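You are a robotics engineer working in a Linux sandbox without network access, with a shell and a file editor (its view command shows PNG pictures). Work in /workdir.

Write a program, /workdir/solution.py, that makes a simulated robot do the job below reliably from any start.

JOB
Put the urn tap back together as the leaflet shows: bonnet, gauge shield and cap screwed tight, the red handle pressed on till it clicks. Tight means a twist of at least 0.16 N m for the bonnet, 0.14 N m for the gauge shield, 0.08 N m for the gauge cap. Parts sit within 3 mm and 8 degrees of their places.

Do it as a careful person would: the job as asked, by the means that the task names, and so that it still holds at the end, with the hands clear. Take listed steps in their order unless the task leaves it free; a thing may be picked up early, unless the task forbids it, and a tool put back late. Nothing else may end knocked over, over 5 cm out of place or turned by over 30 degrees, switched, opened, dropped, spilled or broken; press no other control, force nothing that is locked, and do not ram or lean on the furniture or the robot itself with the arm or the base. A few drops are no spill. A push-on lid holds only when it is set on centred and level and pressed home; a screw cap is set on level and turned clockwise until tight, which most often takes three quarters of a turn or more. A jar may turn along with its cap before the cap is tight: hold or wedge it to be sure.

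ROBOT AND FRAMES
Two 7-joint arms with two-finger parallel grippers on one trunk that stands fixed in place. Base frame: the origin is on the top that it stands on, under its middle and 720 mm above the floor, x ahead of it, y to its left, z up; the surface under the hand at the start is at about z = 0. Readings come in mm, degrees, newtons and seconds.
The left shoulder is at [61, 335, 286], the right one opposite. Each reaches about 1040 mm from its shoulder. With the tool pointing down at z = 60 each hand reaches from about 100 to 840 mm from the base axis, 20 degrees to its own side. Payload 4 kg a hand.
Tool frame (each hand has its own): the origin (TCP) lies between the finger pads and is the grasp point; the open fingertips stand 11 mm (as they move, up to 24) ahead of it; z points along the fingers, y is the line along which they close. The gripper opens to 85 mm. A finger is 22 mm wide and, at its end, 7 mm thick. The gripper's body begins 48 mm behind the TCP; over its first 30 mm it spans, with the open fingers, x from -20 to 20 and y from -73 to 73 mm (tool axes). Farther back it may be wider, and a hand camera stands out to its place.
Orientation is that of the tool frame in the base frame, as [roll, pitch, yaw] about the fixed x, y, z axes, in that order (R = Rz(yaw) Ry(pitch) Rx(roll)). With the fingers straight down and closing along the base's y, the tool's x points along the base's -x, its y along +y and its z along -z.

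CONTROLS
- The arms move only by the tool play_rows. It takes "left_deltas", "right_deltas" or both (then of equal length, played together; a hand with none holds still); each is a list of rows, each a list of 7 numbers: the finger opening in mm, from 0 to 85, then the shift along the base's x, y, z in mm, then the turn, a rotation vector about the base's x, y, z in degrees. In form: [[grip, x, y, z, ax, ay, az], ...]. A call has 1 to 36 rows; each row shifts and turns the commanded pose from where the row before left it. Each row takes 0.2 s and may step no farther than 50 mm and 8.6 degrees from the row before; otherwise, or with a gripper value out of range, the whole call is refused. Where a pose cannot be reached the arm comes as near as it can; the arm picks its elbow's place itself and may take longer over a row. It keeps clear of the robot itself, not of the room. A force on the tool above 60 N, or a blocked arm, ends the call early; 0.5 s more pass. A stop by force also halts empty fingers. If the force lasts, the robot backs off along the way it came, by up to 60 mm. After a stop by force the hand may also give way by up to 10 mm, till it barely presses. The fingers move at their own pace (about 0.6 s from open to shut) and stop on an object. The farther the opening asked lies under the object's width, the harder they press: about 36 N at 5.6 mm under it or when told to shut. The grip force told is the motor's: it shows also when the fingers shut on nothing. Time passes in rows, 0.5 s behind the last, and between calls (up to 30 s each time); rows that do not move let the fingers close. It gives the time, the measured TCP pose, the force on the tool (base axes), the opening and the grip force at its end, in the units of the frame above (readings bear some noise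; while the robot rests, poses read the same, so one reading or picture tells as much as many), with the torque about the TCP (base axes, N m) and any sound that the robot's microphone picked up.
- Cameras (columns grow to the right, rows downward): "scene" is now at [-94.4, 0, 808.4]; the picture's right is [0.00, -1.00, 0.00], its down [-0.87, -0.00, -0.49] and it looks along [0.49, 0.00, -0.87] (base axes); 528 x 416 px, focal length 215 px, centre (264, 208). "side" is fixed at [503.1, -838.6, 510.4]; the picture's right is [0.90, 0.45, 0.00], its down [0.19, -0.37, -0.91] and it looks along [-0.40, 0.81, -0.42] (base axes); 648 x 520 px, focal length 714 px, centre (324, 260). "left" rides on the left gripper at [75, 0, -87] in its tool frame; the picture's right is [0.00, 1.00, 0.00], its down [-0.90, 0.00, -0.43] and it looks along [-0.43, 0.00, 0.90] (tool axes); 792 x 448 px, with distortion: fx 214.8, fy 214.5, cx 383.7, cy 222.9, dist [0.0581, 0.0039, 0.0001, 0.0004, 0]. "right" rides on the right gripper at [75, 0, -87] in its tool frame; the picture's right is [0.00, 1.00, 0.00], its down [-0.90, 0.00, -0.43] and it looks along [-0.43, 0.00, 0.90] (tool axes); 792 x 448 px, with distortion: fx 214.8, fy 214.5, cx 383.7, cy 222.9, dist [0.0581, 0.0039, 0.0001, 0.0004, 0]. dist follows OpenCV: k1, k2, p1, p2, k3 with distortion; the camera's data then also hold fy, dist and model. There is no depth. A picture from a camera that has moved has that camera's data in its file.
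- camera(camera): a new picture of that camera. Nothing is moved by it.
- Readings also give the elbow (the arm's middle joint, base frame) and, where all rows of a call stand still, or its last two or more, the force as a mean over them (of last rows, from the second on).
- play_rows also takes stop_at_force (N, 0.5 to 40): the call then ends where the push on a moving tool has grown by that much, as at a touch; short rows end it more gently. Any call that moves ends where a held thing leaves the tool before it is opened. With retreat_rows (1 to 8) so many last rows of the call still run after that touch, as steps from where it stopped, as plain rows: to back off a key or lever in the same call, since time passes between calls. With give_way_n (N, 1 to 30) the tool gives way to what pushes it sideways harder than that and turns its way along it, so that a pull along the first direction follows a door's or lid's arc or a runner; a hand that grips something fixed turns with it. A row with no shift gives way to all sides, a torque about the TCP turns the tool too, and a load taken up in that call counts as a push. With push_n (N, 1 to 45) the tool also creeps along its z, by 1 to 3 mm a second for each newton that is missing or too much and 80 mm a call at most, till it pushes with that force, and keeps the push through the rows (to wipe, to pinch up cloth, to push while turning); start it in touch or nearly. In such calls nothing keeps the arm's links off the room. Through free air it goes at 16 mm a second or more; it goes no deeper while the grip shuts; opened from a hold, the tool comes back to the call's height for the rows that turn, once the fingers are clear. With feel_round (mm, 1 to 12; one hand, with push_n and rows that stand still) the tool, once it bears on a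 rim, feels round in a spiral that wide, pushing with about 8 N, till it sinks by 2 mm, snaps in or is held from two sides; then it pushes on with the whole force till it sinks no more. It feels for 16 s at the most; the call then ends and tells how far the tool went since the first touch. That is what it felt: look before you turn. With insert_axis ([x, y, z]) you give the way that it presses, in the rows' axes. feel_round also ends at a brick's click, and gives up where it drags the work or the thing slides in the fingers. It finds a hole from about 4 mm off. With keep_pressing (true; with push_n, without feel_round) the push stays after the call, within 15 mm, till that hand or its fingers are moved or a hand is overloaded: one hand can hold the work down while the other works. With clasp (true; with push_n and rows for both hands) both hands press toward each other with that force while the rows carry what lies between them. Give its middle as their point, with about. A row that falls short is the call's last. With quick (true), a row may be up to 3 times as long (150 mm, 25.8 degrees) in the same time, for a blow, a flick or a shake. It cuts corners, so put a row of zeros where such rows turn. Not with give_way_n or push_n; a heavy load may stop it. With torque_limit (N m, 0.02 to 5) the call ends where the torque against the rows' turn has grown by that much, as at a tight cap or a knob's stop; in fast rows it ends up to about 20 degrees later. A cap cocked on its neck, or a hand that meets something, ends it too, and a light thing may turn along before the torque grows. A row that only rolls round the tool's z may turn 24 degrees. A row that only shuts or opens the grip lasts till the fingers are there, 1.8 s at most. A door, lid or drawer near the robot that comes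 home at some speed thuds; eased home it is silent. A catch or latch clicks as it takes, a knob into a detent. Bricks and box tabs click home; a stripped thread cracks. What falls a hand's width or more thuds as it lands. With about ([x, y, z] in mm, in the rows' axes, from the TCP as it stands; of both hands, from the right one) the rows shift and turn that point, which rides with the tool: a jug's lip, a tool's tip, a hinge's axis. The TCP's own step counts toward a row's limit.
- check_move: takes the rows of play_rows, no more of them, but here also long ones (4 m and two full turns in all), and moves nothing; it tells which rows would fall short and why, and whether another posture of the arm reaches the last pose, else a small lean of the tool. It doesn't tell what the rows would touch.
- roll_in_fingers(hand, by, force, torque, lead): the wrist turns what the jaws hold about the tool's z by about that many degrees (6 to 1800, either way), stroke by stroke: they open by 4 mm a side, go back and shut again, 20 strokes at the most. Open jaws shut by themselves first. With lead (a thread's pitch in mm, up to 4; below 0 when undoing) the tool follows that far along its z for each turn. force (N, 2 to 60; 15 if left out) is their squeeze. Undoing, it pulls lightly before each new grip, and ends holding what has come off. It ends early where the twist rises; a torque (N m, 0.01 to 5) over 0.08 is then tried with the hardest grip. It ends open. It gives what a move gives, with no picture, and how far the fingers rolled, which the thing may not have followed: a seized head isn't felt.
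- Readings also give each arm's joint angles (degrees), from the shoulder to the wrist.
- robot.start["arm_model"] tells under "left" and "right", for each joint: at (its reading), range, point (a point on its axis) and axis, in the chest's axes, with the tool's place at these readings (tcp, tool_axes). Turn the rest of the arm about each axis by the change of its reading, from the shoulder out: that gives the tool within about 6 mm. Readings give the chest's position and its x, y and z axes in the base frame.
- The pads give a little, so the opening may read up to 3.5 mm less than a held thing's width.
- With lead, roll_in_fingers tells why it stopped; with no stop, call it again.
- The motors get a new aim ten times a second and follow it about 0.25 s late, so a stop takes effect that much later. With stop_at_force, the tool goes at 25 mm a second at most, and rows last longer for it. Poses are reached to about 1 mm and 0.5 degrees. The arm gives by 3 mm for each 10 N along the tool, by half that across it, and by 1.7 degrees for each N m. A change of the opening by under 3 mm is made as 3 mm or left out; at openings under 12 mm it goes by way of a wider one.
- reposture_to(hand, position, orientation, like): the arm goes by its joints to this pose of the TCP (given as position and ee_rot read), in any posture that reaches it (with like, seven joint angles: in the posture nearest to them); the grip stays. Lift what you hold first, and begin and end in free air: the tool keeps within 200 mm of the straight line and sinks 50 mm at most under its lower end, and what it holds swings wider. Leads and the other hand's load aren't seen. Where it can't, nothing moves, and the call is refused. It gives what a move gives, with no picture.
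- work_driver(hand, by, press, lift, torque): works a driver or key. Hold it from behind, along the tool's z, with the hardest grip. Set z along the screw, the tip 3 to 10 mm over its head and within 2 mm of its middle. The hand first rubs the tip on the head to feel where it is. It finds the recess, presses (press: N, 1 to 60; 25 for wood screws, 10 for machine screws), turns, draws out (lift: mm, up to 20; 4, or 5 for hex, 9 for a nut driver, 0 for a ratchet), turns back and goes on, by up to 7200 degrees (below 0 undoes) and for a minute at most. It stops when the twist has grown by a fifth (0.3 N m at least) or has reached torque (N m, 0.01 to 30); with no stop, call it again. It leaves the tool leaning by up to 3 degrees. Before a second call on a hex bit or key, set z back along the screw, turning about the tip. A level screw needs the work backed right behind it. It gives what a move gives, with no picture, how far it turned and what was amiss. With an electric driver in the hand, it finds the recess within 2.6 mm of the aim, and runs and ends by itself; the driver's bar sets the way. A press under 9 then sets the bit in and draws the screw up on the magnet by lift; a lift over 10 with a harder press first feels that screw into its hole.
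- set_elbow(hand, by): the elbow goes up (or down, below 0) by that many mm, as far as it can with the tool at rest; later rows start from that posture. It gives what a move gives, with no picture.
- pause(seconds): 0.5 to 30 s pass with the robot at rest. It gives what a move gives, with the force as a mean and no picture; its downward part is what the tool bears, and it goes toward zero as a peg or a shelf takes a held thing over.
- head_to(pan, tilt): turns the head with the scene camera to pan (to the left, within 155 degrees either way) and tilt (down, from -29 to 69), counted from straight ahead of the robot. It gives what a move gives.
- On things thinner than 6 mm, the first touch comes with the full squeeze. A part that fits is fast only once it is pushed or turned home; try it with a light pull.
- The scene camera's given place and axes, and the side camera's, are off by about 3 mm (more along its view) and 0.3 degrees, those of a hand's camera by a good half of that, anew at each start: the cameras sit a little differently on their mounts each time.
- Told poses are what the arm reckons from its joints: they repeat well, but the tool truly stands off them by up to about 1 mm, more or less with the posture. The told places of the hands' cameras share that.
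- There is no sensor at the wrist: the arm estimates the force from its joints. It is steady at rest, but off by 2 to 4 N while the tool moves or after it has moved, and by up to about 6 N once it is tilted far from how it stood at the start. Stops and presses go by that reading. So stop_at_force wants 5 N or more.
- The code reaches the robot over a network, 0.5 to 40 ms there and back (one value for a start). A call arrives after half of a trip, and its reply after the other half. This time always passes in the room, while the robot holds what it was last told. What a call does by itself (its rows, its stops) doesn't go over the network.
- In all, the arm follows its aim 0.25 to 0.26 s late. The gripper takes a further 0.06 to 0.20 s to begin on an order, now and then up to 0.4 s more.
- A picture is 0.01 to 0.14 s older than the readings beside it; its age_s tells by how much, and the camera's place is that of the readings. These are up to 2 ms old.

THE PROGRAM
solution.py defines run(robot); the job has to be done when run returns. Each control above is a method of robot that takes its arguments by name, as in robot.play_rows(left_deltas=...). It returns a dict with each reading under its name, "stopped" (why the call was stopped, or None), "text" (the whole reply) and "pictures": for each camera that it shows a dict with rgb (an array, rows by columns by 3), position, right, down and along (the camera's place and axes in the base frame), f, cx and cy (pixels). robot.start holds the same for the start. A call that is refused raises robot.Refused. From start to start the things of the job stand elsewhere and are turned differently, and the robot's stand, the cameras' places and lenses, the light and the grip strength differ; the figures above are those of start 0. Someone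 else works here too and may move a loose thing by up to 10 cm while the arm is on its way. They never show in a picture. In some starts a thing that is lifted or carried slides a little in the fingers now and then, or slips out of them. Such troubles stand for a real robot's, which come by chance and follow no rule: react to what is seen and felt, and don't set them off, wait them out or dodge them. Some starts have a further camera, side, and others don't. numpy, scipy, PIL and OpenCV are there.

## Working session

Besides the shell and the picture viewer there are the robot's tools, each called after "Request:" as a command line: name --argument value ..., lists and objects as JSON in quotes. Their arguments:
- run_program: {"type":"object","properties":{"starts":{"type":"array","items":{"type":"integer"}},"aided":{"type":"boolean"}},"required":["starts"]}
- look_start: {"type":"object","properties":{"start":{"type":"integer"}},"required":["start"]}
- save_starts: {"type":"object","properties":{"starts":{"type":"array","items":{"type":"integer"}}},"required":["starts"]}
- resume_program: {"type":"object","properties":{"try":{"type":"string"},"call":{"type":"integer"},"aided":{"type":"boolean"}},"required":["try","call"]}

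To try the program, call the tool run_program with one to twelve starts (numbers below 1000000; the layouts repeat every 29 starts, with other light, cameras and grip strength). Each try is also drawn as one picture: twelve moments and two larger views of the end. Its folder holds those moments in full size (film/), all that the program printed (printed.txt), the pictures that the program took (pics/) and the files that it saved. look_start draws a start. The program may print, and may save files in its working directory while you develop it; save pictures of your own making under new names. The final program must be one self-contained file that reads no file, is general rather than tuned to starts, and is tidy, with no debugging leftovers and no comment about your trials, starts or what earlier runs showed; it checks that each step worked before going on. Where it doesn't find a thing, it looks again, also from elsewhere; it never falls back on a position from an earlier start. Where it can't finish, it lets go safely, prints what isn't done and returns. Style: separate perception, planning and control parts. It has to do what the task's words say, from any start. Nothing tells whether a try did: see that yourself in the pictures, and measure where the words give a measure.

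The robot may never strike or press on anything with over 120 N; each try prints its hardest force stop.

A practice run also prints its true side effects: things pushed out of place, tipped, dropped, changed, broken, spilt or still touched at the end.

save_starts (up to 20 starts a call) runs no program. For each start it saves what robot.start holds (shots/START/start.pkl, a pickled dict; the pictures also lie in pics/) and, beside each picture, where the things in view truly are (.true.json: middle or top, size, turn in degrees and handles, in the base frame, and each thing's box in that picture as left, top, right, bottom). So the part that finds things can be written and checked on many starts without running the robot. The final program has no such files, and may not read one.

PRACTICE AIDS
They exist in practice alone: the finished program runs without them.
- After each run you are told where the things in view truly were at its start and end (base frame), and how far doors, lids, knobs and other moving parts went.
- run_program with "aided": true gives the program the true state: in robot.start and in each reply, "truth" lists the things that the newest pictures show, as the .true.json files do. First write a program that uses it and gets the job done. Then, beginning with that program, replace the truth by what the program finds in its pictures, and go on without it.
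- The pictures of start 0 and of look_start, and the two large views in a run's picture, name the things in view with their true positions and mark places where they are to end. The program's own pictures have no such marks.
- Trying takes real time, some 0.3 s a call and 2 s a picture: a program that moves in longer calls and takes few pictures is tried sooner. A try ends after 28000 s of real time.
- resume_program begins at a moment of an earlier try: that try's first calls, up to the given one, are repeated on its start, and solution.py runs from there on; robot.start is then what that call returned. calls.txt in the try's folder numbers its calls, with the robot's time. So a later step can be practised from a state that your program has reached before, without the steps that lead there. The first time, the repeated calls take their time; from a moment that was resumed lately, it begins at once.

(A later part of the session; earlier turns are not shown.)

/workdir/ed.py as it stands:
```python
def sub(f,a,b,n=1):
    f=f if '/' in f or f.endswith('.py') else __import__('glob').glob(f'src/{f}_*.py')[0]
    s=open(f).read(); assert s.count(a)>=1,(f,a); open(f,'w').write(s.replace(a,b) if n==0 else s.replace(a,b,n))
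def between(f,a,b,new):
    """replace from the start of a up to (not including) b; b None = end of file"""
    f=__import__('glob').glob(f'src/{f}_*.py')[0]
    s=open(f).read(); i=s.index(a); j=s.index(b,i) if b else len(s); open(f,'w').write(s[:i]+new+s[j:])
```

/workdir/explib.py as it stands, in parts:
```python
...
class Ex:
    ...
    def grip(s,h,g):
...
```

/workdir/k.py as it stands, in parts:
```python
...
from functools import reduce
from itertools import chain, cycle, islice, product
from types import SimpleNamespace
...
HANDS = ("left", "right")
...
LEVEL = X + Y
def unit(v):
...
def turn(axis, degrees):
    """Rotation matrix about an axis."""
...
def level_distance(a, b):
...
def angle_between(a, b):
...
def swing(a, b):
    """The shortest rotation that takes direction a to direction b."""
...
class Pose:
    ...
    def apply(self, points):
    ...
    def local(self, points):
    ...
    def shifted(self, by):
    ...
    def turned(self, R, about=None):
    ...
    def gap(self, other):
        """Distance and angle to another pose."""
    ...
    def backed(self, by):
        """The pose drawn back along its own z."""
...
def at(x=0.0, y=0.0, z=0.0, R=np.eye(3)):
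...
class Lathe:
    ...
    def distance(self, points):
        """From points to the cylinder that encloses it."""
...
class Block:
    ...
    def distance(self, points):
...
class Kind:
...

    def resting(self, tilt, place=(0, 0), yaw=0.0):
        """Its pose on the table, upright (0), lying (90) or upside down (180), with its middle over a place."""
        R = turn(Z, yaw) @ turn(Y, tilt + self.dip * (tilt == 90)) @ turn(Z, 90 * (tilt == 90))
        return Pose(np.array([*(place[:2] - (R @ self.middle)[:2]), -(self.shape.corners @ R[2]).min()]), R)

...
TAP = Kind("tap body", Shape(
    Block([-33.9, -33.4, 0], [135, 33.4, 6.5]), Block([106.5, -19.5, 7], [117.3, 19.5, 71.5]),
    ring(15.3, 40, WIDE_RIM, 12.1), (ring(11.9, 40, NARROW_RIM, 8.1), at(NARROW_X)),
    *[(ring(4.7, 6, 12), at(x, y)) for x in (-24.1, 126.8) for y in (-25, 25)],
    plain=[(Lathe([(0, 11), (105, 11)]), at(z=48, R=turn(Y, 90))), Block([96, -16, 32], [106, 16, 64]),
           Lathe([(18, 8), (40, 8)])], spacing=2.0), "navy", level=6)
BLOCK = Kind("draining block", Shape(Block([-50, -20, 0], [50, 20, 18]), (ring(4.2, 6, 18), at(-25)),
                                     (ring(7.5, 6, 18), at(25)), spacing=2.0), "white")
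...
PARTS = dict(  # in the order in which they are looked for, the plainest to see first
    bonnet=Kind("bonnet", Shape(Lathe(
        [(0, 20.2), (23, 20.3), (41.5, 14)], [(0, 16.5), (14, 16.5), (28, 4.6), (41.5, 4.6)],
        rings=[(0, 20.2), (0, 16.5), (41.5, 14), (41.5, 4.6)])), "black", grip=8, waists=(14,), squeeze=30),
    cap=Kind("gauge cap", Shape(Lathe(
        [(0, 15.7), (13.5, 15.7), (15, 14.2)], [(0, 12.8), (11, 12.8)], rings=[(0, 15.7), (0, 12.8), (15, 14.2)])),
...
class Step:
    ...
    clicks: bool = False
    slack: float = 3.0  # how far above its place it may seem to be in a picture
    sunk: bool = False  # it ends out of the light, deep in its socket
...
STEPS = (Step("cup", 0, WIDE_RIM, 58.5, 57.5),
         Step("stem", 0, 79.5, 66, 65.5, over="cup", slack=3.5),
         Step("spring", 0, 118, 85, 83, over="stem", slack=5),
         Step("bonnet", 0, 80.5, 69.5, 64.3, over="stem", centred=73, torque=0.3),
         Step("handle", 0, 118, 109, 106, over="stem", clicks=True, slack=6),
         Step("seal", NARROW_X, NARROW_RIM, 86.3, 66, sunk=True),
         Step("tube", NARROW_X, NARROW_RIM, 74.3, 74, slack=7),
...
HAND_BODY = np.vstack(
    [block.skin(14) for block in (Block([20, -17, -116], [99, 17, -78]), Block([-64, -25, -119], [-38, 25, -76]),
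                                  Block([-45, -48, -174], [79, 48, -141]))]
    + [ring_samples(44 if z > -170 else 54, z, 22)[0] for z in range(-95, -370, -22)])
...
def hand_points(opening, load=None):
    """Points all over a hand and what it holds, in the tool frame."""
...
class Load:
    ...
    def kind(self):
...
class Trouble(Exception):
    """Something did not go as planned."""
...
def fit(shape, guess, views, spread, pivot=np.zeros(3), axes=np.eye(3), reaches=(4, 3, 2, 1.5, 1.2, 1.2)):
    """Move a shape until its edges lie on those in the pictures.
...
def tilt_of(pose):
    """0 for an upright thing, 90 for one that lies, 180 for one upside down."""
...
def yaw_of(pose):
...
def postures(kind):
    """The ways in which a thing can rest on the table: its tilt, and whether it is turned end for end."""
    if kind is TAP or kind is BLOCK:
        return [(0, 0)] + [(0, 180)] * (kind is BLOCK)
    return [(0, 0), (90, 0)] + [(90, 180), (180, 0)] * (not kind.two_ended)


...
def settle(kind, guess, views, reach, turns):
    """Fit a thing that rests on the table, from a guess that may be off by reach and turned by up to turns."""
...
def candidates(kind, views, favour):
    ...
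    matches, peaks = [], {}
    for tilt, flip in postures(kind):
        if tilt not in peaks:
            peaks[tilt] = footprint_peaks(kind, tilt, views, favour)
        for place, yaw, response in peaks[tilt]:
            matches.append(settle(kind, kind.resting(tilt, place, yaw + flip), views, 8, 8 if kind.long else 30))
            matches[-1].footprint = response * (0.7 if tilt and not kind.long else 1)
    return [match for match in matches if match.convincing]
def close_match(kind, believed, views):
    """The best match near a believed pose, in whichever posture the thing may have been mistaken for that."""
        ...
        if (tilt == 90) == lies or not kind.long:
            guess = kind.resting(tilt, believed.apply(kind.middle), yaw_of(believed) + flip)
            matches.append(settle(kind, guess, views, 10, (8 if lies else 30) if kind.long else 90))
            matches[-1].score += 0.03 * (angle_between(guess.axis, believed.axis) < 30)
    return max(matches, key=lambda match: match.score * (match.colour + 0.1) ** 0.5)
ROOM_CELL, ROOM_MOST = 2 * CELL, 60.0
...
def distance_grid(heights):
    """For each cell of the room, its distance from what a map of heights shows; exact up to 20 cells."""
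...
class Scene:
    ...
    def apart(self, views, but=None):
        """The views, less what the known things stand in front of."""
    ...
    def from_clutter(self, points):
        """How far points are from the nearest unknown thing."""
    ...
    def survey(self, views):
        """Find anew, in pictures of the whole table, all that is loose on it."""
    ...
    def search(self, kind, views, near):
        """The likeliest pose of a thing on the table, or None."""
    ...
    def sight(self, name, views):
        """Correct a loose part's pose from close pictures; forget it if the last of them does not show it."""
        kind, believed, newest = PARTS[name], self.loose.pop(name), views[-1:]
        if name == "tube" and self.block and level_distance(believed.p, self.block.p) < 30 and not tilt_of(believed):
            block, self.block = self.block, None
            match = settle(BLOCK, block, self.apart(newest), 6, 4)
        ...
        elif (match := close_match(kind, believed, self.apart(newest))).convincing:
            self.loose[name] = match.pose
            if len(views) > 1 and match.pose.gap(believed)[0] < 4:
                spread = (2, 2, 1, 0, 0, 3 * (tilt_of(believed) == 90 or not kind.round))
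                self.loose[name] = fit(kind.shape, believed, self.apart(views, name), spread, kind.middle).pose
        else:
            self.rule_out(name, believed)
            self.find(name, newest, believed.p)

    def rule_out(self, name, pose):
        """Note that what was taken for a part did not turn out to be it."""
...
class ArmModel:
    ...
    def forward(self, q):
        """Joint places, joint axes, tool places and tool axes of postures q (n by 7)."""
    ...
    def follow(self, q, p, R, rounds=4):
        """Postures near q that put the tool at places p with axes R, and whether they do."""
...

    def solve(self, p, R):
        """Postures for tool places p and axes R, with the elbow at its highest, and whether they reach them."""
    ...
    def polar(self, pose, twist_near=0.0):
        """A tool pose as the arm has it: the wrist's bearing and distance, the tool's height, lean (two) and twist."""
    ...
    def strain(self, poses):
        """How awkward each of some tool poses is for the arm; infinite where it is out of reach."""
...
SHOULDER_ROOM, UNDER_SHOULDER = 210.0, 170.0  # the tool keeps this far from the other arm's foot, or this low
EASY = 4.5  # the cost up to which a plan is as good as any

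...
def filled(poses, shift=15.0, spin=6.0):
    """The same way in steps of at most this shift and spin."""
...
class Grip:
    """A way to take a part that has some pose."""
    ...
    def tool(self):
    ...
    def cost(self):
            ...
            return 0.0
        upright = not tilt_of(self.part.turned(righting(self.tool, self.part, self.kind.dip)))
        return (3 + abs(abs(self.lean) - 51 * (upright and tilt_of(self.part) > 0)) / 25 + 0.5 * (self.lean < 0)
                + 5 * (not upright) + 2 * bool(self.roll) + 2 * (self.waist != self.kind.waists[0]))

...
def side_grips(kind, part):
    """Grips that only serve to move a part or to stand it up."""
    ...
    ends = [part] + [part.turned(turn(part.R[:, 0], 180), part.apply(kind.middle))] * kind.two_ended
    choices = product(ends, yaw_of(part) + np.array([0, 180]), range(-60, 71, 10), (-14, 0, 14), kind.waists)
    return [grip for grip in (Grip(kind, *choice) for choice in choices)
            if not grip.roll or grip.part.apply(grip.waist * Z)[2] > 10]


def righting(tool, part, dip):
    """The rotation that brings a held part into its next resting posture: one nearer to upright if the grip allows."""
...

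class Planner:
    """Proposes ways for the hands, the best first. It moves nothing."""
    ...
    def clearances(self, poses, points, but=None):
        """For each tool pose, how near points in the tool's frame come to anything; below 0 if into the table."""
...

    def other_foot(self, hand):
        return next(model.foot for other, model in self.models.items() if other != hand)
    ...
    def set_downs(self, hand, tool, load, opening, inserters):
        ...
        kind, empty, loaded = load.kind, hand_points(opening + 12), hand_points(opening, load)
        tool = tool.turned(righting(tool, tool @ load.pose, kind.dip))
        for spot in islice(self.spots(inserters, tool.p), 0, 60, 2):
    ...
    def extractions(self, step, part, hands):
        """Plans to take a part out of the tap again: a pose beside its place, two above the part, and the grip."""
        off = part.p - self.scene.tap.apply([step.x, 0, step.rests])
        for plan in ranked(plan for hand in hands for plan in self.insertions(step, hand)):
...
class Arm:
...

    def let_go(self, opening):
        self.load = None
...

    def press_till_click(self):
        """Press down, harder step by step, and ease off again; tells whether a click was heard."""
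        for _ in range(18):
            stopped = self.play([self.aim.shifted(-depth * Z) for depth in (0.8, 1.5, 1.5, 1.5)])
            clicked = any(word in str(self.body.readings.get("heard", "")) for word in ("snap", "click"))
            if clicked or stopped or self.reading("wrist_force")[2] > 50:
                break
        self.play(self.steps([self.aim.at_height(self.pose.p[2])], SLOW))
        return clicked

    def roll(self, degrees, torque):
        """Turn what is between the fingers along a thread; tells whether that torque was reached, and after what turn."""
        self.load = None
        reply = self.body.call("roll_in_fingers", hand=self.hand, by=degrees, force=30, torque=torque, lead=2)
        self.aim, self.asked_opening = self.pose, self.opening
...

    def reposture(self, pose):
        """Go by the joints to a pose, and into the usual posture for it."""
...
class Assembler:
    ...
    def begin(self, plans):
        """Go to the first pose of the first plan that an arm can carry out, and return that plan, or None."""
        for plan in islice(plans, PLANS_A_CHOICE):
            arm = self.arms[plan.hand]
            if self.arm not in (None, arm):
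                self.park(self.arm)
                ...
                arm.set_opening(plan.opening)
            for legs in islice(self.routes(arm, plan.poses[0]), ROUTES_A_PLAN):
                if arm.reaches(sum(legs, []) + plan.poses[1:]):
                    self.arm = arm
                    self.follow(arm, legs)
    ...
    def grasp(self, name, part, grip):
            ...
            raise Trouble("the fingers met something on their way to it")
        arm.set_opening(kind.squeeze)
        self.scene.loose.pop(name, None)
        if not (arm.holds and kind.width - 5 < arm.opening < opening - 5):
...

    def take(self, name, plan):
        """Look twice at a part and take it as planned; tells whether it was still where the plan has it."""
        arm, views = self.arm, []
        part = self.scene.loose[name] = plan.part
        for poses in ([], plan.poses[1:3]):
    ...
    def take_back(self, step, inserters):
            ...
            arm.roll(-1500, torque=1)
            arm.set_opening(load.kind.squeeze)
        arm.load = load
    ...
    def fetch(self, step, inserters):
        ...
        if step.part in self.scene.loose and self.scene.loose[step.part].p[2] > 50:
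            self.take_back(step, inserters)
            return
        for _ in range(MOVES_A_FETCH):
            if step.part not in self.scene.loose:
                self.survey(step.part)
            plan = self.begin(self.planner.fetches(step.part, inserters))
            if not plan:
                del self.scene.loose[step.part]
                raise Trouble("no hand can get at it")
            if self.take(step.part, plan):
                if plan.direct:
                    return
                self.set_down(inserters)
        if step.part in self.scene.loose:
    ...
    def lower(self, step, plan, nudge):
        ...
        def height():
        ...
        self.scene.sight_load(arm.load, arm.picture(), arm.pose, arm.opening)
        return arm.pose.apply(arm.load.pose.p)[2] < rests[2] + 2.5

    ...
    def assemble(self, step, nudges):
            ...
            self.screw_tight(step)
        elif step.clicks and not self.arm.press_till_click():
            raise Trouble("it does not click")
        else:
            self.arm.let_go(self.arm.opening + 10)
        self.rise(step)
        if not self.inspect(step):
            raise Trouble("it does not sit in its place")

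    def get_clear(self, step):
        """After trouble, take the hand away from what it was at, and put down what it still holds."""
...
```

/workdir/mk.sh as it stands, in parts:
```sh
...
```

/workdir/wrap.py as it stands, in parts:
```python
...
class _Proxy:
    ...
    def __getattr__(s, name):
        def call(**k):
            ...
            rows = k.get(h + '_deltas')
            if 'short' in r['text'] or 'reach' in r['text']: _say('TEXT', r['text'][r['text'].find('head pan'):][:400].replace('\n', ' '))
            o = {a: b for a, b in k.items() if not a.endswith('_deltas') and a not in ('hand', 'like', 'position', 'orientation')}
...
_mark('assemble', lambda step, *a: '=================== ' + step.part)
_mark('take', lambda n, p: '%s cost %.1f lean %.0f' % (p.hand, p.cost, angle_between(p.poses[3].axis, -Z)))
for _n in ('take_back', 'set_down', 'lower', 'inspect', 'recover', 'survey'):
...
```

```bash
cd /workdir && cat > fix3.py <<'EOF'
from ed import *
# ---- postures: on edge
sub('c','''    def resting(self, tilt, place=(0, 0), yaw=0.0):
        """Its pose on the table, upright (0), lying (90) or upside down (180), with its middle over a place."""
        R = turn(Z, yaw) @ turn(Y, tilt + self.dip * (tilt == 90)) @ turn(Z, 90 * (tilt == 90))
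''','''    def resting(self, tilt, place=(0, 0), yaw=0.0, on_edge=False):
        """Its pose on the table, upright (0), lying (90) or upside down (180), with its middle over a place."""
        flat = tilt == 90 and not on_edge
        R = turn(Z, yaw) @ turn(Y, tilt + self.dip * flat) @ turn(Z, 90 * flat)
''')
sub('g','''    """The ways in which a thing can rest on the table: its tilt, and whether it is turned end for end."""
    if kind is TAP or kind is BLOCK:
        return [(0, 0)] + [(0, 180)] * (kind is BLOCK)
    return [(0, 0), (90, 0)] + [(90, 180), (180, 0)] * (not kind.two_ended)
''','''    """The ways in which a thing can rest on the table: its tilt, its turn end for end, and whether it is on edge."""
    if kind is TAP or kind is BLOCK:
        return [(0, 0, False)] + [(0, 180, False)] * (kind is BLOCK)
    return ([(0, 0, False), (90, 0, False)] + [(90, 180, False), (180, 0, False)] * (not kind.two_ended)
            + [(90, 0, True), (90, 180, True)] * (not kind.round))
''')
sub('g','''    for tilt, flip in postures(kind):
        if tilt not in peaks:''','''    for tilt, flip, on_edge in postures(kind):
        if tilt not in peaks:''')
sub('g','''            matches.append(settle(kind, kind.resting(tilt, place, yaw + flip), views, 8, 8 if kind.long else 30))
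''','''            guess = kind.resting(tilt, place, yaw + flip, on_edge)
            matches.append(settle(kind, guess, views, 8, 8 if kind.long else 30))
''')
sub('g','''    for tilt, flip in postures(kind):
        if (tilt == 90) == lies''','''    for tilt, flip, on_edge in postures(kind):
        if (tilt == 90) == lies''')
sub('g','yaw_of(believed) + flip)','yaw_of(believed) + flip, on_edge)')
sub('g','''            matches[-1].score += 0.03 * (angle_between(guess.axis, believed.axis) < 30)''','''            matches[-1].score += 0.03 * (angle_between(guess.axis, believed.axis) < 6)''')
# ---- close views are kept
sub('g','''        """Correct a loose part's pose from close pictures; forget it if the last of them does not show it."""''',
'''        """Correct a loose part's pose from close pictures; forget it if the last of them does not show it.

        If it has moved, the older pictures are taken out of the list.
        """''')
sub('g','''            self.loose[name] = match.pose
            if len(views) > 1 and match.pose.gap(believed)[0] < 4:
                spread = (2, 2, 1, 0, 0, 3 * (tilt_of(believed) == 90 or not kind.round))
                self.loose[name] = fit(kind.shape, believed, self.apart(views, name), spread, kind.middle).pose
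        else:
            self.rule_out(name, believed)
''','''            if level_distance(match.pose.apply(kind.middle), believed.apply(kind.middle)) > 4.5:
                del views[:-1]
            if len(views) > 1:
                pose = close_match(kind, believed, self.apart(views)).pose
                spread = (2, 2, 1, 0, 0, 3 * (tilt_of(pose) == 90 or not kind.round))
                match = fit(kind.shape, pose, self.apart(views[-2:]), spread, kind.middle)
            self.loose[name] = match.pose
        else:
            del views[:-1]
            self.rule_out(name, believed)
''')
sub('p','''    def take(self, name, plan):
        """Look twice at a part and take it as planned; tells whether it was still where the plan has it."""
        arm, views = self.arm, []
''','''    def take(self, name, plan, views):
        """Add two looks to the views of a part and take it as planned; tells whether it was where the plan has it."""
        arm = self.arm
''')
sub('p','''            self.take_back(step, inserters)
            return
        for _ in range(MOVES_A_FETCH):
            if step.part not in self.scene.loose:
                self.survey(step.part)
''','''            self.take_back(step, inserters)
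            self.set_down(inserters)
        views = []
        for _ in range(MOVES_A_FETCH):
            if step.part not in self.scene.loose:
                views.clear()
                self.survey(step.part)
''')
sub('p','''            if self.take(step.part, plan):
                if plan.direct:
                    return
''','''            if self.take(step.part, plan, views):
                if plan.direct:
                    return
                views.clear()
''')
# ---- grip settles
sub('p','''        arm.set_opening(kind.squeeze)
        self.scene.loose.pop(name, None)''','''        arm.close_on(kind)
        self.scene.loose.pop(name, None)''')
sub('p','arm.set_opening(load.kind.squeeze)','arm.close_on(load.kind)')
sub('m','''    def let_go(self, opening):''','''    def close_on(self, kind):
        """Shut the fingers on a part, and wait till the grip has settled."""
        self.set_opening(kind.squeeze)
        self.play([self.aim] * 4)

    def let_go(self, opening):''')
# ---- press from the top
between('m','    def press_till_click','    def roll','''    def press_till_click(self):
        """Press with the shut fingertips on what is under them, harder step by step; tells whether a click was heard."""
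        self.set_opening(0)
        above = self.aim
        self.creep(-22 * Z)
        for _ in range(14):
            stopped = self.play([self.aim.shifted(-depth * Z) for depth in (1, 2, 2, 2)])
            clicked = any(word in str(self.body.readings.get("heard", "")) for word in ("snap", "click"))
            if clicked or stopped or self.reading("wrist_force")[2] > 48:
                break
        self.move(above, shift=SLOW)
        return clicked

''')
sub('p','''        elif step.clicks and not self.arm.press_till_click():
            raise Trouble("it does not click")
        else:
            self.arm.let_go(self.arm.opening + 10)
        self.rise(step)
''','''        else:
            self.arm.let_go(self.arm.opening + 10)
        self.rise(step)
        if step.clicks and not self.arm.press_till_click():
            raise Trouble("it does not click")
''')
# ---- seal
sub('c','''    slack: float = 3.0 ''','''    play: float = 2.5  # how far above where it rests it may stop and still be in
    slack: float = 3.0 ''')
sub('c','86.3, 66, sunk=True)','86.3, 66, play=1.4, sunk=True)')
sub('p','return arm.pose.apply(arm.load.pose.p)[2] < rests[2] + 2.5','return arm.pose.apply(arm.load.pose.p)[2] < rests[2] + step.play')
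sub('i','off = part.p - self.scene.tap.apply([step.x, 0, step.rests])','off = (part.p - self.scene.tap.apply([step.x, 0, step.rests])) * (not step.sunk)')
# ---- righting
between('i','def righting','class Planner','''def righting(kind, tool, part):
    """The rotation that brings a held part into its next resting posture: one nearer to upright if the grip allows."""
    def hand_stays_above(spin):
        corners = part.turned(spin, tool.p).apply(kind.shape.corners)
        return tool.turned(spin).apply(HAND_BODY)[:, 2].min() > corners[:, 2].min() + 2

    tilt, fingers = tilt_of(part), tool.axis * LEVEL
    upright = swing(part.axis, Z)
    if tilt == 0 or tilt == 90 and fingers @ part.axis < -0.55 and hand_stays_above(upright):
        return upright
    along = unit(part.axis * LEVEL if tilt == 90 else -fingers)
    lying = swing(part.axis, along - np.tan(np.radians(kind.dip)) * Z)
    if tilt == 180 and not (np.linalg.norm(fingers) > 0.55 and hand_stays_above(lying)):
        return swing(part.axis, -Z)
    return lying


''')
sub('i','righting(self.tool, self.part, self.kind.dip)','righting(self.kind, self.tool, self.part)')
sub('i','righting(tool, tool @ load.pose, kind.dip)','righting(kind, tool, tool @ load.pose)')
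# ---- elbow
sub('h','''    def solve(self, p, R):''','''    def sweep(self, q, poses):
        """Points from mid upper arm to wrist, while the joints take the least way from posture q through tool poses."""
        postures = accumulate(poses, lambda q, pose: self.follow(q, pose.p, pose.R, rounds=2)[0][0], initial=q)
        _, shoulder, _, elbow, _, wrist, _ = np.moveaxis(self.forward(list(postures))[0], 1, 0)
        return np.concatenate([np.linspace(shoulder, elbow, 6)[3:], np.linspace(elbow, wrist, 7)[1:-1]])

    def solve(self, p, R):''')
sub('a','from itertools import chain,','from itertools import accumulate, chain,')
sub('i','''    def other_foot(self, hand):''','''    def arm_stays_clear(self, hand, joints, poses):
        """Whether elbow and forearm keep off the things on the table while the tool goes through poses."""
        room = self.scene.from_clutter(self.models[hand].sweep(joints, filled(poses, 30, 8))).min(0)
        return room.min() > min(room[0] - 3, ELBOW_ROOM)

    def other_foot(self, hand):''')
sub('h','EASY = 4.5','ELBOW_ROOM = 80.0  # from the middle of the arm\'s links\nEASY = 4.5')
sub('p','''            for legs in islice(self.routes(arm, plan.poses[0]), ROUTES_A_PLAN):
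                if arm.reaches(sum(legs, []) + plan.poses[1:]):
''','''            for legs in islice(self.routes(arm, plan.poses[0]), 0, 3 * ROUTES_A_PLAN, 3):
                way = sum(legs, []) + plan.poses[1:]
                if self.planner.arm_stays_clear(arm.hand, arm.joints, [arm.aim, *way]) and arm.reaches(way):
''')
sub('p','''        """Go to the first pose of the first plan that an arm can carry out, and return that plan, or None."""
''','''        """Go to the first pose of the first plan that an arm can carry out, and return that plan, or None."""
        if self.arm:
            self.arm.raise_elbow()
''')
sub('m','''    def reposture(self, pose):''','''    def raise_elbow(self):
        """Lift the elbow if it has sunk far under its usual height."""
        usual, present = self.model.forward([self.usual_posture(self.aim), self.joints])[0][:, 3, 2]
        if present < min(usual - 100, 430):
            self.body.call("set_elbow", hand=self.hand, by=float(usual - present - 60))
            self.aim = self.pose

    def reposture(self, pose):''')
sub('wrap.py',"lambda n, p: '%s cost","lambda n, p, *a: '%s cost")
sub('wrap.py',"""            if 'short' in r['text']""","""            m = __import__('re').search(r'hardest press[^:]*: *([0-9.]+)', r['text'])
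            if m and m.group(1) != getattr(_D, 'hard', '0'): _D.hard = m.group(1); _say('HARDEST', _D.hard); print('ARM PRESS', _D.hard, 'at call', _D.n)
            if 'short' in r['text']""")
EOF
python fix3.py && sh mk.sh && cat mc.py
```

```text
Traceback (most recent call last):
  File "/workdir/fix3.py", line 163, in <module>
    sub('h','EASY = 4.5','ELBOW_ROOM = 80.0  # from the middle of the arm\'s links\nEASY = 4.5')
    ~~~^^^^^^^^^^^^^^^^^^^^^^^^^^^^^^^^^^^^^^^^^^^^^^^^^^^^^^^^^^^^^^^^^^^^^^^^^^^^^^^^^^^^^^^^^
  File "/workdir/ed.py", line 3, in sub
    s=open(f).read(); assert s.count(a)>=1,(f,a); open(f,'w').write(s.replace(a,b) if n==0 else s.replace(a,b,n))
                             ^^^^^^^^^^^^^
AssertionError: ('src/h_kin.py', 'EASY = 4.5')
```

```bash
cd /workdir && python - <<'EOF'
s=open('fix3.py').read()
s='from ed import *\n'+s[s.index("sub('h','EASY = 4.5'"):].replace("sub('h','EASY","sub('i','EASY")
s=s.replace("""            for legs in islice(self.routes(arm, plan.poses[0]), 0, 3 * ROUTES_A_PLAN, 3):
                way = sum(legs, []) + plan.poses[1:]
                if self.planner.arm_stays_clear(arm.hand, arm.joints, [arm.aim, *way]) and arm.reaches(way):
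""","""            routes = (legs for legs in islice(self.routes(arm, plan.poses[0]), 3 * ROUTES_A_PLAN)
                      if self.planner.arm_stays_clear(arm.hand, arm.joints, [arm.aim, *sum(legs, []), *plan.poses[1:]]))
            for legs in islice(routes, ROUTES_A_PLAN):
                if arm.reaches(sum(legs, []) + plan.poses[1:]):
""")
exec(s)
EOF
sh mk.sh; cat mc.py; sed -n '/def begin/,/return None/p' src/p_job.py
```

```text
from k import *
from tab2 import truth
import t22
A=t22.A; taps=pickle.load(open('v/taps.pkl','rb')); base=t22.scene(7)
def scene(s):
    T,O=truth(s); sc=Scene([A[h].foot for h in HANDS])
    sc.tap=t22.scene(24).tap if s==24 else Pose(*taps[s])
    L=np.array(T['leaflet']['centre']); 
    if L[1]<-500: L=sc.tap.p+[223,-48,0]
    x,y=GROUND[::2,::2,0],GROUND[::2,::2,1]
    h=np.where((abs(x-L[0])<110)&(abs(y-L[1])<215),np.clip(10+1.4*(x-L[0]+110),45,280),0)
    off=sc.tap.p[:2]-[230,-11]
    h=np.maximum(h,45*((x-off[0]>190)&(x-off[0]<400)&(y-off[1]<-375))); h=np.maximum(h,45*((x<330)&(y-off[1]>430)&(x>30)&(s!=24)))
    sc.clutter=(ndimage.distance_transform_edt(np.arange(0,345,ROOM_CELL)>=h[...,None])-1)*ROOM_CELL
    sc.free=(np.kron(h,np.ones((2,2)))==0)[:GROUND.shape[0],:GROUND.shape[1]]&(GROUND[...,0]>-40)&(GROUND[...,1]<400)
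    for n,k in PARTS.items():
        c=np.array(T[n]['centre'],float)
        if n=='tube':
            R=turn(Z,T[n]['yaw']); sc.block=Pose(c*LEVEL-R@[25,0,0],R); sc.loose[n]=sc.block@TUBE_IN_BLOCK
        else: sc.loose[n]=k.resting(90*(T[n]['tilt']>45),c,T[n]['yaw']-90)
    return sc
def desc(p):
    g=p.poses[3] if len(p.poses)>3 else p.poses[1]; pol=A[p.hand].polar(g)
    return '%s c%.1f w%.0f d%.0f tw%.0f l%.0f r%.0f'%(p.hand[0],p.cost,pol[0],pol[1],pol[5],angle_between(g.axis,-Z),57*g.R[2,1])
def dry(sc,verbose=False,only=None):
    P=Planner(sc,A); outs=[]
    for step in STEPS:
        n=step.part; k=PARTS[n]; bad=False
        if not only or n in only:
          I={h:P.insertions(step,h) for h in HANDS}; ins=[h for h in HANDS if I[h]]
          out=n+' %s ins:'%sc.loose[n].apply(k.middle)[:2].round()+''.join(h[0] for h in ins); bad=not ins
          for it in range(4):
            D=list(islice(P.fetches(n,ins),1))
            if not D: out+=' | NONE'; bad=True; break
            p=D[0]; out+=(' | direct ' if p.direct else ' | take ')+desc(p); bad|=p.cost>(4.5 if p.direct else 12)
            if p.direct: break
            load=Load(n,p.poses[3].inverse()@p.part); del sc.loose[n]
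            q=next(P.set_downs(p.hand,p.poses[5],load,p.opening-14,ins),None)
            if not q: out+=' NO SETDOWN'; bad=True; break
            out+=' down %s t%d'%(q.part.p[:2].round(),tilt_of(q.part)); sc.loose[n]=q.part
          if bad or verbose: outs.append(out)
        sc.loose.pop(n,None); sc.fitted[n]=sc.tap@at(step.x,0,step.home)
    return outs
if __name__=='__main__':
    for s in map(int,sys.argv[1:]):
        t=time.time()
        for o in dry(scene(s)): print(s,o,flush=True)
    def begin(self, plans):
        """Go to the first pose of the first plan that an arm can carry out, and return that plan, or None."""
        if self.arm:
            self.arm.raise_elbow()
        for plan in islice(plans, PLANS_A_CHOICE):
            arm = self.arms[plan.hand]
            if self.arm not in (None, arm):
                self.park(self.arm)
            if not arm.load and abs(arm.opening - plan.opening) > 3:
                arm.set_opening(plan.opening)
            routes = (legs for legs in islice(self.routes(arm, plan.poses[0]), 3 * ROUTES_A_PLAN)
                      if self.planner.arm_stays_clear(arm.hand, arm.joints, [arm.aim, *sum(legs, []), *plan.poses[1:]]))
            for legs in islice(routes, ROUTES_A_PLAN):
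                if arm.reaches(sum(legs, []) + plan.poses[1:]):
                    self.arm = arm
                    self.follow(arm, legs)
                    return plan
        return None
```

```bash
cd /workdir && python - <<'EOF'
from ed import *
sub('mc.py','np.clip(10+1.4*(x-L[0]+110),45,280)','np.clip(1.8*(x-L[0]+104),45,270)')
sub('mc.py','(ndimage.distance_transform_edt(np.arange(0,345,ROOM_CELL)>=h[...,None])-1)*ROOM_CELL','distance_grid(h)')
EOF
(timeout 570 python mc.py 0 1 2 3 4 5 6 7 8 9 10 11 12 13 14 > o1.txt 2>&1 &  timeout 570 python mc.py 16 17 18 19 20 21 22 23 24 25 26 27 28 > o2.txt 2>&1; wait); cat o1.txt o2.txt | cut -c1-220
```

```text
4 shield [181.  39.] ins:lr | take r c12.3 w71 d390 tw106 l10 r0 down [ 92. 133.] t90 | take l c5.0 w-34 d383 tw31 l40 r0 down [140. 130.] t0 | direct r c0.4 w80 d467 tw-5 l0 r0
6 handle [108. 229.] ins:lr | take l c12.5 w-57 d271 tw35 l33 r-14 down [138. 214.] t90 | take l c4.7 w-75 d353 tw-11 l40 r0 down [410. 310.] t0 | direct l c0.9 w-3 d351 tw37 l0 r0
6 seal [ 302. -302.] ins:lr | NONE
14 handle [111. -56.] ins:lr | take l c12.2 w-91 d488 tw-28 l20 r0 down [ 101. -127.] t90 | take l c6.2 w-105 d593 tw-44 l40 r0 down [ 110. -140.] t0 | direct l c0.6 w-84 d473 tw-5 l0 r0
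19 shield [124.   2.] ins:lr | take r c13.5 w81 d441 tw55 l24 r-14 down [247. 171.] t90 | take r c5.2 w102 d446 tw-89 l40 r0 down [170. 130.] t0 | direct r c0.4 w77 d473 tw-2 l0 r0
22 handle [105.  47.] ins:lr | NONE
24 shield [ -6. 434.] ins:lr | take r c14.6 w102 d706 tw73 l17 r14 down [ 90. 134.] t90 | take r c6.9 w109 d655 tw38 l40 r0 down [ 50. 160.] t0 | direct r c1.0 w91 d490 tw29 l0 r0
25 seal [ 388. -356.] ins:lr | NONE
```

```bash
cd /workdir && cat > t78.py <<'EOF'
from mc import *
for s,n in ((6,'seal'),(25,'seal')):
    sc=scene(s); p=sc.loose[n].p; print(s,n,p,'clutter room',sc.from_clutter(p[None]+[0,0,4]))
sc=scene(22); T,O=truth(22)
for n in T: print(n,T[n]['centre'],T[n]['tilt'],T[n]['yaw'])
print('tap',sc.tap.p)
for step in STEPS[:4]: sc.loose.pop(step.part); sc.fitted[step.part]=sc.tap@at(step.x,0,step.home)
P=Planner(sc,A); k=PARTS['handle']; part=sc.loose['handle']; rows=[]
for g in side_grips(k,part):
    tool,pts=g.tool,hand_points(g.opening); lifted=tool.shifted(4*Z); near,out=tool.backed(45),lifted.backed(45)
    room=P.clearances([tool,lifted,*filled([tool.backed(8),near,out])],pts,'handle').min()
    look=P.clearances(filled([tool.backed(100),near]),pts,'handle').min()
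    rows.append((round(room,1),round(look,1),round(k.shape.distance(part.local(tool.apply(pts))).min(),1),round(g.yaw),g.lean,g.roll,g.waist,[round(P.strain(h,[tool.backed(100),tool]),1) for h in HANDS]))
for r in sorted(rows,reverse=True)[:14]: print(r)
EOF
python t78.py 2>&1 | sed 's/np.float64//g'
```

```text
6 seal [ 302. -302.   -0.] clutter room [-2.]
25 seal [ 388. -356.   -0.] clutter room [14.]
cup [78.0, -44.0, 11.0] 0 -104.0
stem [309.0, 268.0, 26.0] 0 2.0
spring [240.0, -172.0, 8.0] 0 -8.0
seal [106.0, -88.0, 4.0] 0 -166.0
tube [127.0, 167.0, 54.0] 0 -90.0
bonnet [65.0, -138.0, 21.0] 0 176.0
handle [105.0, 47.0, 9.0] 99 169.0
shield [258.0, 332.0, 14.0] 93 159.0
cap [157.0, -259.0, 8.0] 0 -11.0
leaflet [453.0, 12.0, 133.0] 0 -91.0
tap [231.12  59.14   0.06]
(np.float32(10.6), np.float32(26.5), (7.0), 259, 10, 0, 42, [(inf), (inf)])
(np.float32(10.6), np.float32(10.6), (4.3), 259, 30, -14, 12, [(inf), (inf)])
(np.float32(9.7), np.float32(10.7), (4.3), 259, 30, 14, 12, [(inf), (inf)])
(np.float32(8.0), np.float32(12.5), (6.5), 259, 20, 0, 12, [(inf), (inf)])
(np.float32(6.4), np.float32(7.5), (6.4), 259, 30, 0, 12, [(inf), (inf)])
(np.float32(4.1), np.float32(16.2), (7.0), 259, 20, 0, 42, [(inf), (inf)])
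(np.float32(3.8), np.float32(13.8), (4.3), 259, 20, 14, 12, [(inf), (inf)])
(np.float32(3.7), np.float32(11.4), (4.3), 259, 20, -14, 12, [(inf), (inf)])
(np.float32(2.6), np.float32(11.4), (4.3), 79, -20, 14, 12, [(inf), (0.3)])
(np.float32(1.2), np.float32(12.4), (4.3), 79, -20, -14, 12, [(inf), (1.3)])
(np.float32(-0.4), np.float32(6.2), (6.5), 79, -20, 0, 12, [(inf), (0.6)])
(np.float32(-0.9), np.float32(22.2), (7.0), 259, 0, 0, 42, [(0.4), (inf)])
(np.float32(-1.9), np.float32(-1.5), (4.5), 259, 10, 14, 12, [(inf), (5.5)])
(np.float32(-1.9), np.float32(-1.5), (4.5), 79, -10, -14, 12, [(inf), (0.3)])
```

View /workdir/shots/22/pics/000_scene.png

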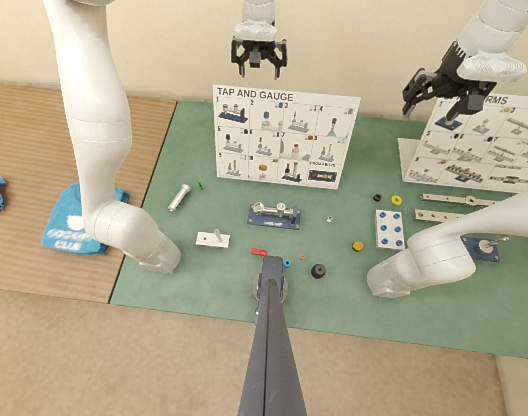

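```bash
cd /workdir && cat >> t78.py <<'EOF'
print(A['left'].low,A['left'].high,A['left'].hand,A['left'].upper,A['left'].fore)
print('fine search')
rows=[]
for yaw,lean,roll,waist in product((79,259),range(-30,41,5),(-14,-7,0,7,14),(12,27,42,46)):
    g=Grip(k,part,yaw,lean,roll,waist)
    tool,pts=g.tool,hand_points(g.opening); lifted=tool.shifted(4*Z); near,out=tool.backed(45),lifted.backed(45)
    room=P.clearances([tool,lifted,*filled([tool.backed(8),near,out])],pts,'handle').min()
    if room<2: continue
    look=P.clearances(filled([tool.backed(100),near]),pts,'handle').min()
    rows.append((round(float(room),1),round(float(look),1),yaw,lean,roll,waist,[round(float(P.strain(h,[tool.backed(100),tool])),1) for h in HANDS],[A[h].polar(tool)[[1,5]].round().tolist() for h in HANDS]))
for r in sorted(rows,key=lambda r:(min(r[6])==np.inf,-r[0]))[:24]: print(r)
EOF
python t78.py 2>&1 | sed -n '/^\[/,$p' | tail -27
```

```text
[-175. -126. -175.    2. -175. -117. -175.] [175. 126. 175. 145. 175. 117. 175.] 309.50045927231713 420.8349705091045 314.2492645089967
fine search
(15.9, 22.5, 259, 5, -7, 46, [0.5, inf], [[269.0, -31.0], [418.0, -178.0]])
(15.7, 18.6, 259, 5, -7, 42, [0.4, inf], [[272.0, -30.0], [414.0, -178.0]])
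(13.1, 12.4, 79, 15, 14, 46, [2.9, 0.3], [[369.0, 149.0], [328.0, 7.0]])
(13.1, 12.4, 259, -15, -14, 46, [0.2, inf], [[369.0, -31.0], [328.0, -173.0]])
(11.1, 11.1, 79, 10, 14, 42, [2.8, 0.2], [[348.0, 148.0], [353.0, 7.0]])
(11.1, 11.1, 259, -10, -14, 42, [0.2, inf], [[348.0, -32.0], [353.0, -173.0]])
(11.0, 13.7, 79, 5, 14, 27, [2.7, 0.1], [[336.0, 147.0], [367.0, 8.0]])
(11.0, 13.7, 259, -5, -14, 27, [0.2, inf], [[336.0, -33.0], [367.0, -172.0]])
(10.4, 10.4, 79, 5, 14, 46, [2.6, 0.1], [[321.0, 145.0], [385.0, 7.0]])
(10.4, 10.4, 259, -5, -14, 46, [0.3, inf], [[321.0, -35.0], [385.0, -173.0]])
(10.3, 10.6, 259, 0, -14, 46, [0.3, inf], [[306.0, -36.0], [403.0, -172.0]])
(10.3, 10.8, 259, 5, -14, 46, [0.4, inf], [[292.0, -37.0], [421.0, -172.0]])
(10.2, 10.2, 79, 10, 14, 46, [2.7, 0.2], [[345.0, 148.0], [357.0, 7.0]])
(10.2, 10.2, 259, -10, -14, 46, [0.2, inf], [[345.0, -32.0], [357.0, -173.0]])
(10.2, 10.6, 259, 5, -14, 42, [0.4, inf], [[295.0, -37.0], [417.0, -172.0]])
(10.2, 10.7, 259, 10, -14, 42, [0.5, inf], [[272.0, -40.0], [446.0, -172.0]])
(10.1, 10.0, 79, 5, 14, 42, [2.6, 0.1], [[324.0, 146.0], [381.0, 7.0]])
(10.1, 10.0, 259, -5, -14, 42, [0.3, inf], [[324.0, -34.0], [381.0, -173.0]])
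(10.1, 22.1, 259, 0, -7, 42, [0.4, inf], [[288.0, -29.0], [396.0, -178.0]])
(10.0, 10.4, 259, 0, -14, 42, [0.3, inf], [[309.0, -35.0], [399.0, -172.0]])
(10.0, 10.5, 259, 10, -14, 46, [0.5, inf], [[269.0, -40.0], [450.0, -172.0]])
(9.4, 24.6, 259, 0, -7, 46, [0.4, inf], [[284.0, -29.0], [400.0, -178.0]])
(9.2, 8.6, 79, 15, 14, 42, [2.9, 0.3], [[373.0, 150.0], [324.0, 7.0]])
(9.2, 8.6, 259, -15, -14, 42, [0.2, inf], [[373.0, -30.0], [324.0, -173.0]])
```

```bash
cd /workdir && python - <<'EOF'
from ed import *
sub('i','(-14, 0, 14), kind.waists)','range(-14, 15, 7), kind.waists)')
sub('i','''    return [grip for grip in (Grip(kind, *choice) for choice in choices)
            if not grip.roll or grip.part.apply(grip.waist * Z)[2] > 10]''','''    grips = (Grip(kind, *choice) for choice in choices)
    return [grip for grip in grips if grip.part.apply(grip.waist * Z)[2] > 0.7 * abs(grip.roll)]''')
sub('i','2 * bool(self.roll)','abs(self.roll) / 6')
EOF
sh mk.sh; cat > t79.py <<'EOF'
from mc import *
for s in (22,4,6,14,19,24):
    t=time.time()
    for o in dry(scene(s),True,('handle','shield')): print(s,o,flush=True)
EOF
cat > t80.py <<'EOF'
from rec import *
import re
# regression of close looks: replay all sight events, keeping the views as the new code does
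for d in sorted(glob.glob('runs/039_start*')):
    s=int(d.split('start')[1])
    try: R=Rec(39,s)
    except Exception: continue
    err=[];old=[]; 
    for i,e in enumerate(R.events):
        if e['what']!='sight' or len(e['args'][1])<2: continue
        sc,(name,views),e=R.event(i); sc.sight(name,views); k=PARTS[name]; t=truepose(name,e)
        p=sc.loose.get(name); nxt=R.un(R.events[i+1]['state'])['loose'].get(name) if i+1<len(R.events) else None
        if p is None: print(s,i,name,'LOST'); continue
        d2=level_distance(p.apply(k.middle),t); err.append(d2)
        if d2>1.5: print(s,i,name,p.apply(k.middle),t,round(angle_between(p.axis,Z)),e['truth'][k.label]['tilt'])
        R.views={}
    print(s,len(err),'mean %.2f max %.2f'%(np.mean(err),np.max(err)))
R=Rec(39,24)
for i in (55,56,60,61,62,63,64,67):
    sc,(name,views),e=R.event(i); sc.sight(name,views); p=sc.loose.get(name); print(i,p and (p.apply(PARTS[name].middle),round(angle_between(p.axis,Z)),round(yaw_of(p))),truepose(name,e))
R=Rec(39,13); sc,(name,v1),e=R.event(34); _,(_,v2),_=R.event(35); vs=[]
for v in v1+v2: vs.append(v); sc.sight('handle',vs); print(len(vs),round(yaw_of(sc.loose['handle'])))
EOF
(timeout 560 python t79.py > o1.txt 2>&1 & timeout 560 python t80.py > o2.txt 2>&1; wait); cut -c1-230 o1.txt; cat o2.txt
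```

```text
22 handle [105.  47.] ins:lr | take l c12.3 w-72 d288 tw-29 l7 r7 down [214. 142.] t90 | take l c4.2 w2 d328 tw47 l50 r0 down [410. 310.] t0 | direct l c1.0 w-3 d351 tw22 l0 r0
22 shield [258. 332.] ins:lr | take l c6.4 w37 d343 tw32 l50 r0 down [410. 310.] t0 | direct l c0.8 w-3 d351 tw18 l0 r0
4 handle [335. 226.] ins:lr | take l c9.0 w-18 d298 tw68 l0 r0 down [433. 258.] t90 | take r c4.6 w76 d513 tw-56 l50 r0 down [350. 280.] t0 | direct l c1.0 w-10 d294 tw-60 l0 r0
4 shield [181.  39.] ins:lr | take r c12.3 w71 d390 tw106 l10 r0 down [ 92. 133.] t90 | take l c5.0 w-34 d383 tw31 l40 r0 down [140. 130.] t0 | direct r c0.4 w80 d467 tw-5 l0 r0
6 handle [108. 229.] ins:lr | take l c12.9 w-57 d271 tw35 l33 r-14 down [138. 214.] t90 | take l c4.7 w-75 d353 tw-11 l40 r0 down [410. 310.] t0 | direct l c0.9 w-3 d351 tw37 l0 r0
6 shield [255. 321.] ins:lr | take l c8.6 w-25 d345 tw-12 l41 r-7 down [410. 310.] t0 | direct l c0.8 w-3 d351 tw18 l0 r0
14 handle [111. -56.] ins:lr | take r c9.3 w73 d543 tw-16 l50 r7 down [200. 100.] t0 | direct r c0.6 w72 d452 tw19 l0 r0
14 shield [97. 89.] ins:lr | take r c8.6 w86 d453 tw13 l0 r0 down [153.  85.] t90 | take l c7.4 w23 d243 tw-134 l60 r0 down [200. 160.] t0 | direct r c0.5 w74 d510 tw1 l0 r0
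19 handle [288. 259.] ins:lr | take r c4.7 w87 d462 tw-55 l50 r0 down [200. 160.] t0 | direct r c0.6 w74 d510 tw18 l0 r0
19 shield [124.   2.] ins:lr | take r c13.8 w81 d441 tw55 l24 r-14 down [247. 171.] t90 | take r c5.2 w102 d446 tw-89 l40 r0 down [170. 130.] t0 | direct r c0.4 w77 d473 tw-2 l0 r0
24 handle [306. 489.] ins:r | take l c8.8 w35 d297 tw70 l0 r0 down [123. -97.] t90 | take r c4.7 w60 d451 tw-15 l40 r0 down [ 50. 130.] t0 | direct r c0.7 w91 d460 tw-16 l0 r0
24 shield [ -6. 434.] ins:lr | take r c14.6 w98 d733 tw79 l7 r7 down [ 90. 134.] t90 | take r c6.9 w109 d655 tw38 l40 r0 down [ 50. 160.] t0 | direct r c1.0 w91 d490 tw29 l0 r0
10 14 mean 0.75 max 1.17
11 9 stem [ 62.48 156.87  26.59] [ 61. 158.  26.] 0 0
11 52 tube [264.11 165.86  54.27] [263. 167.  54.] 0 0
11 12 mean 0.90 max 1.87
13 14 mean 0.59 max 1.11
24 26 stem [ 37.32 247.32  25.76] [ 39. 246.  26.] 0 0
24 19 mean 0.64 max 2.14
4 42 handle [410.64 218.3    8.63] [411. 220.   9.] 99 99
4 12 mean 0.69 max 1.73
5 62 shield [194.   282.63  14.08] [196. 281.  14.] 93 93
5 12 mean 0.97 max 2.58
7 15 mean 0.70 max 1.21
8 16 spring [125.51 -40.14   8.01] [122. -42.   8.] 0 1
8 13 mean 1.02 max 3.98
9 6 cup [ 199.78 -108.66   10.47] [ 199. -110.   11.] 0 0
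9 52 handle [408.38 400.4   24.35] [410. 400.  25.] 0 0
9 59 seal [ 154.8  -162.66    3.85] [ 154. -164.    4.] 0 0
9 77 shield [199.76 -77.22  14.26] [198. -78.  14.] 93 93
9 16 mean 1.07 max 1.92
55 (array([167.77, -44.17,  10.5 ]), 90, 64) [168. -44.  10.]
56 (array([167.7 , -44.21,  10.53]), 90, 64) [168. -44.  10.]
60 (array([ 141.78, -107.03,   10.59]), 90, 56) [ 142. -108.   10.]
61 (array([ 141.98, -106.37,   10.52]), 90, 57) [ 142. -108.   10.]
62 (array([ 142.04, -106.33,   10.55]), 90, 57) [ 142. -108.   10.]
63 (array([ 141.24, -107.39,   10.57]), 90, 58) [ 142. -108.   10.]
64 (array([ 141.77, -107.32,   10.56]), 90, 57) [ 142. -108.   10.]
67 (array([ 141.77, -107.69,   10.51]), 90, 57) [ 142. -108.   10.]
1 -3
2 -3
```

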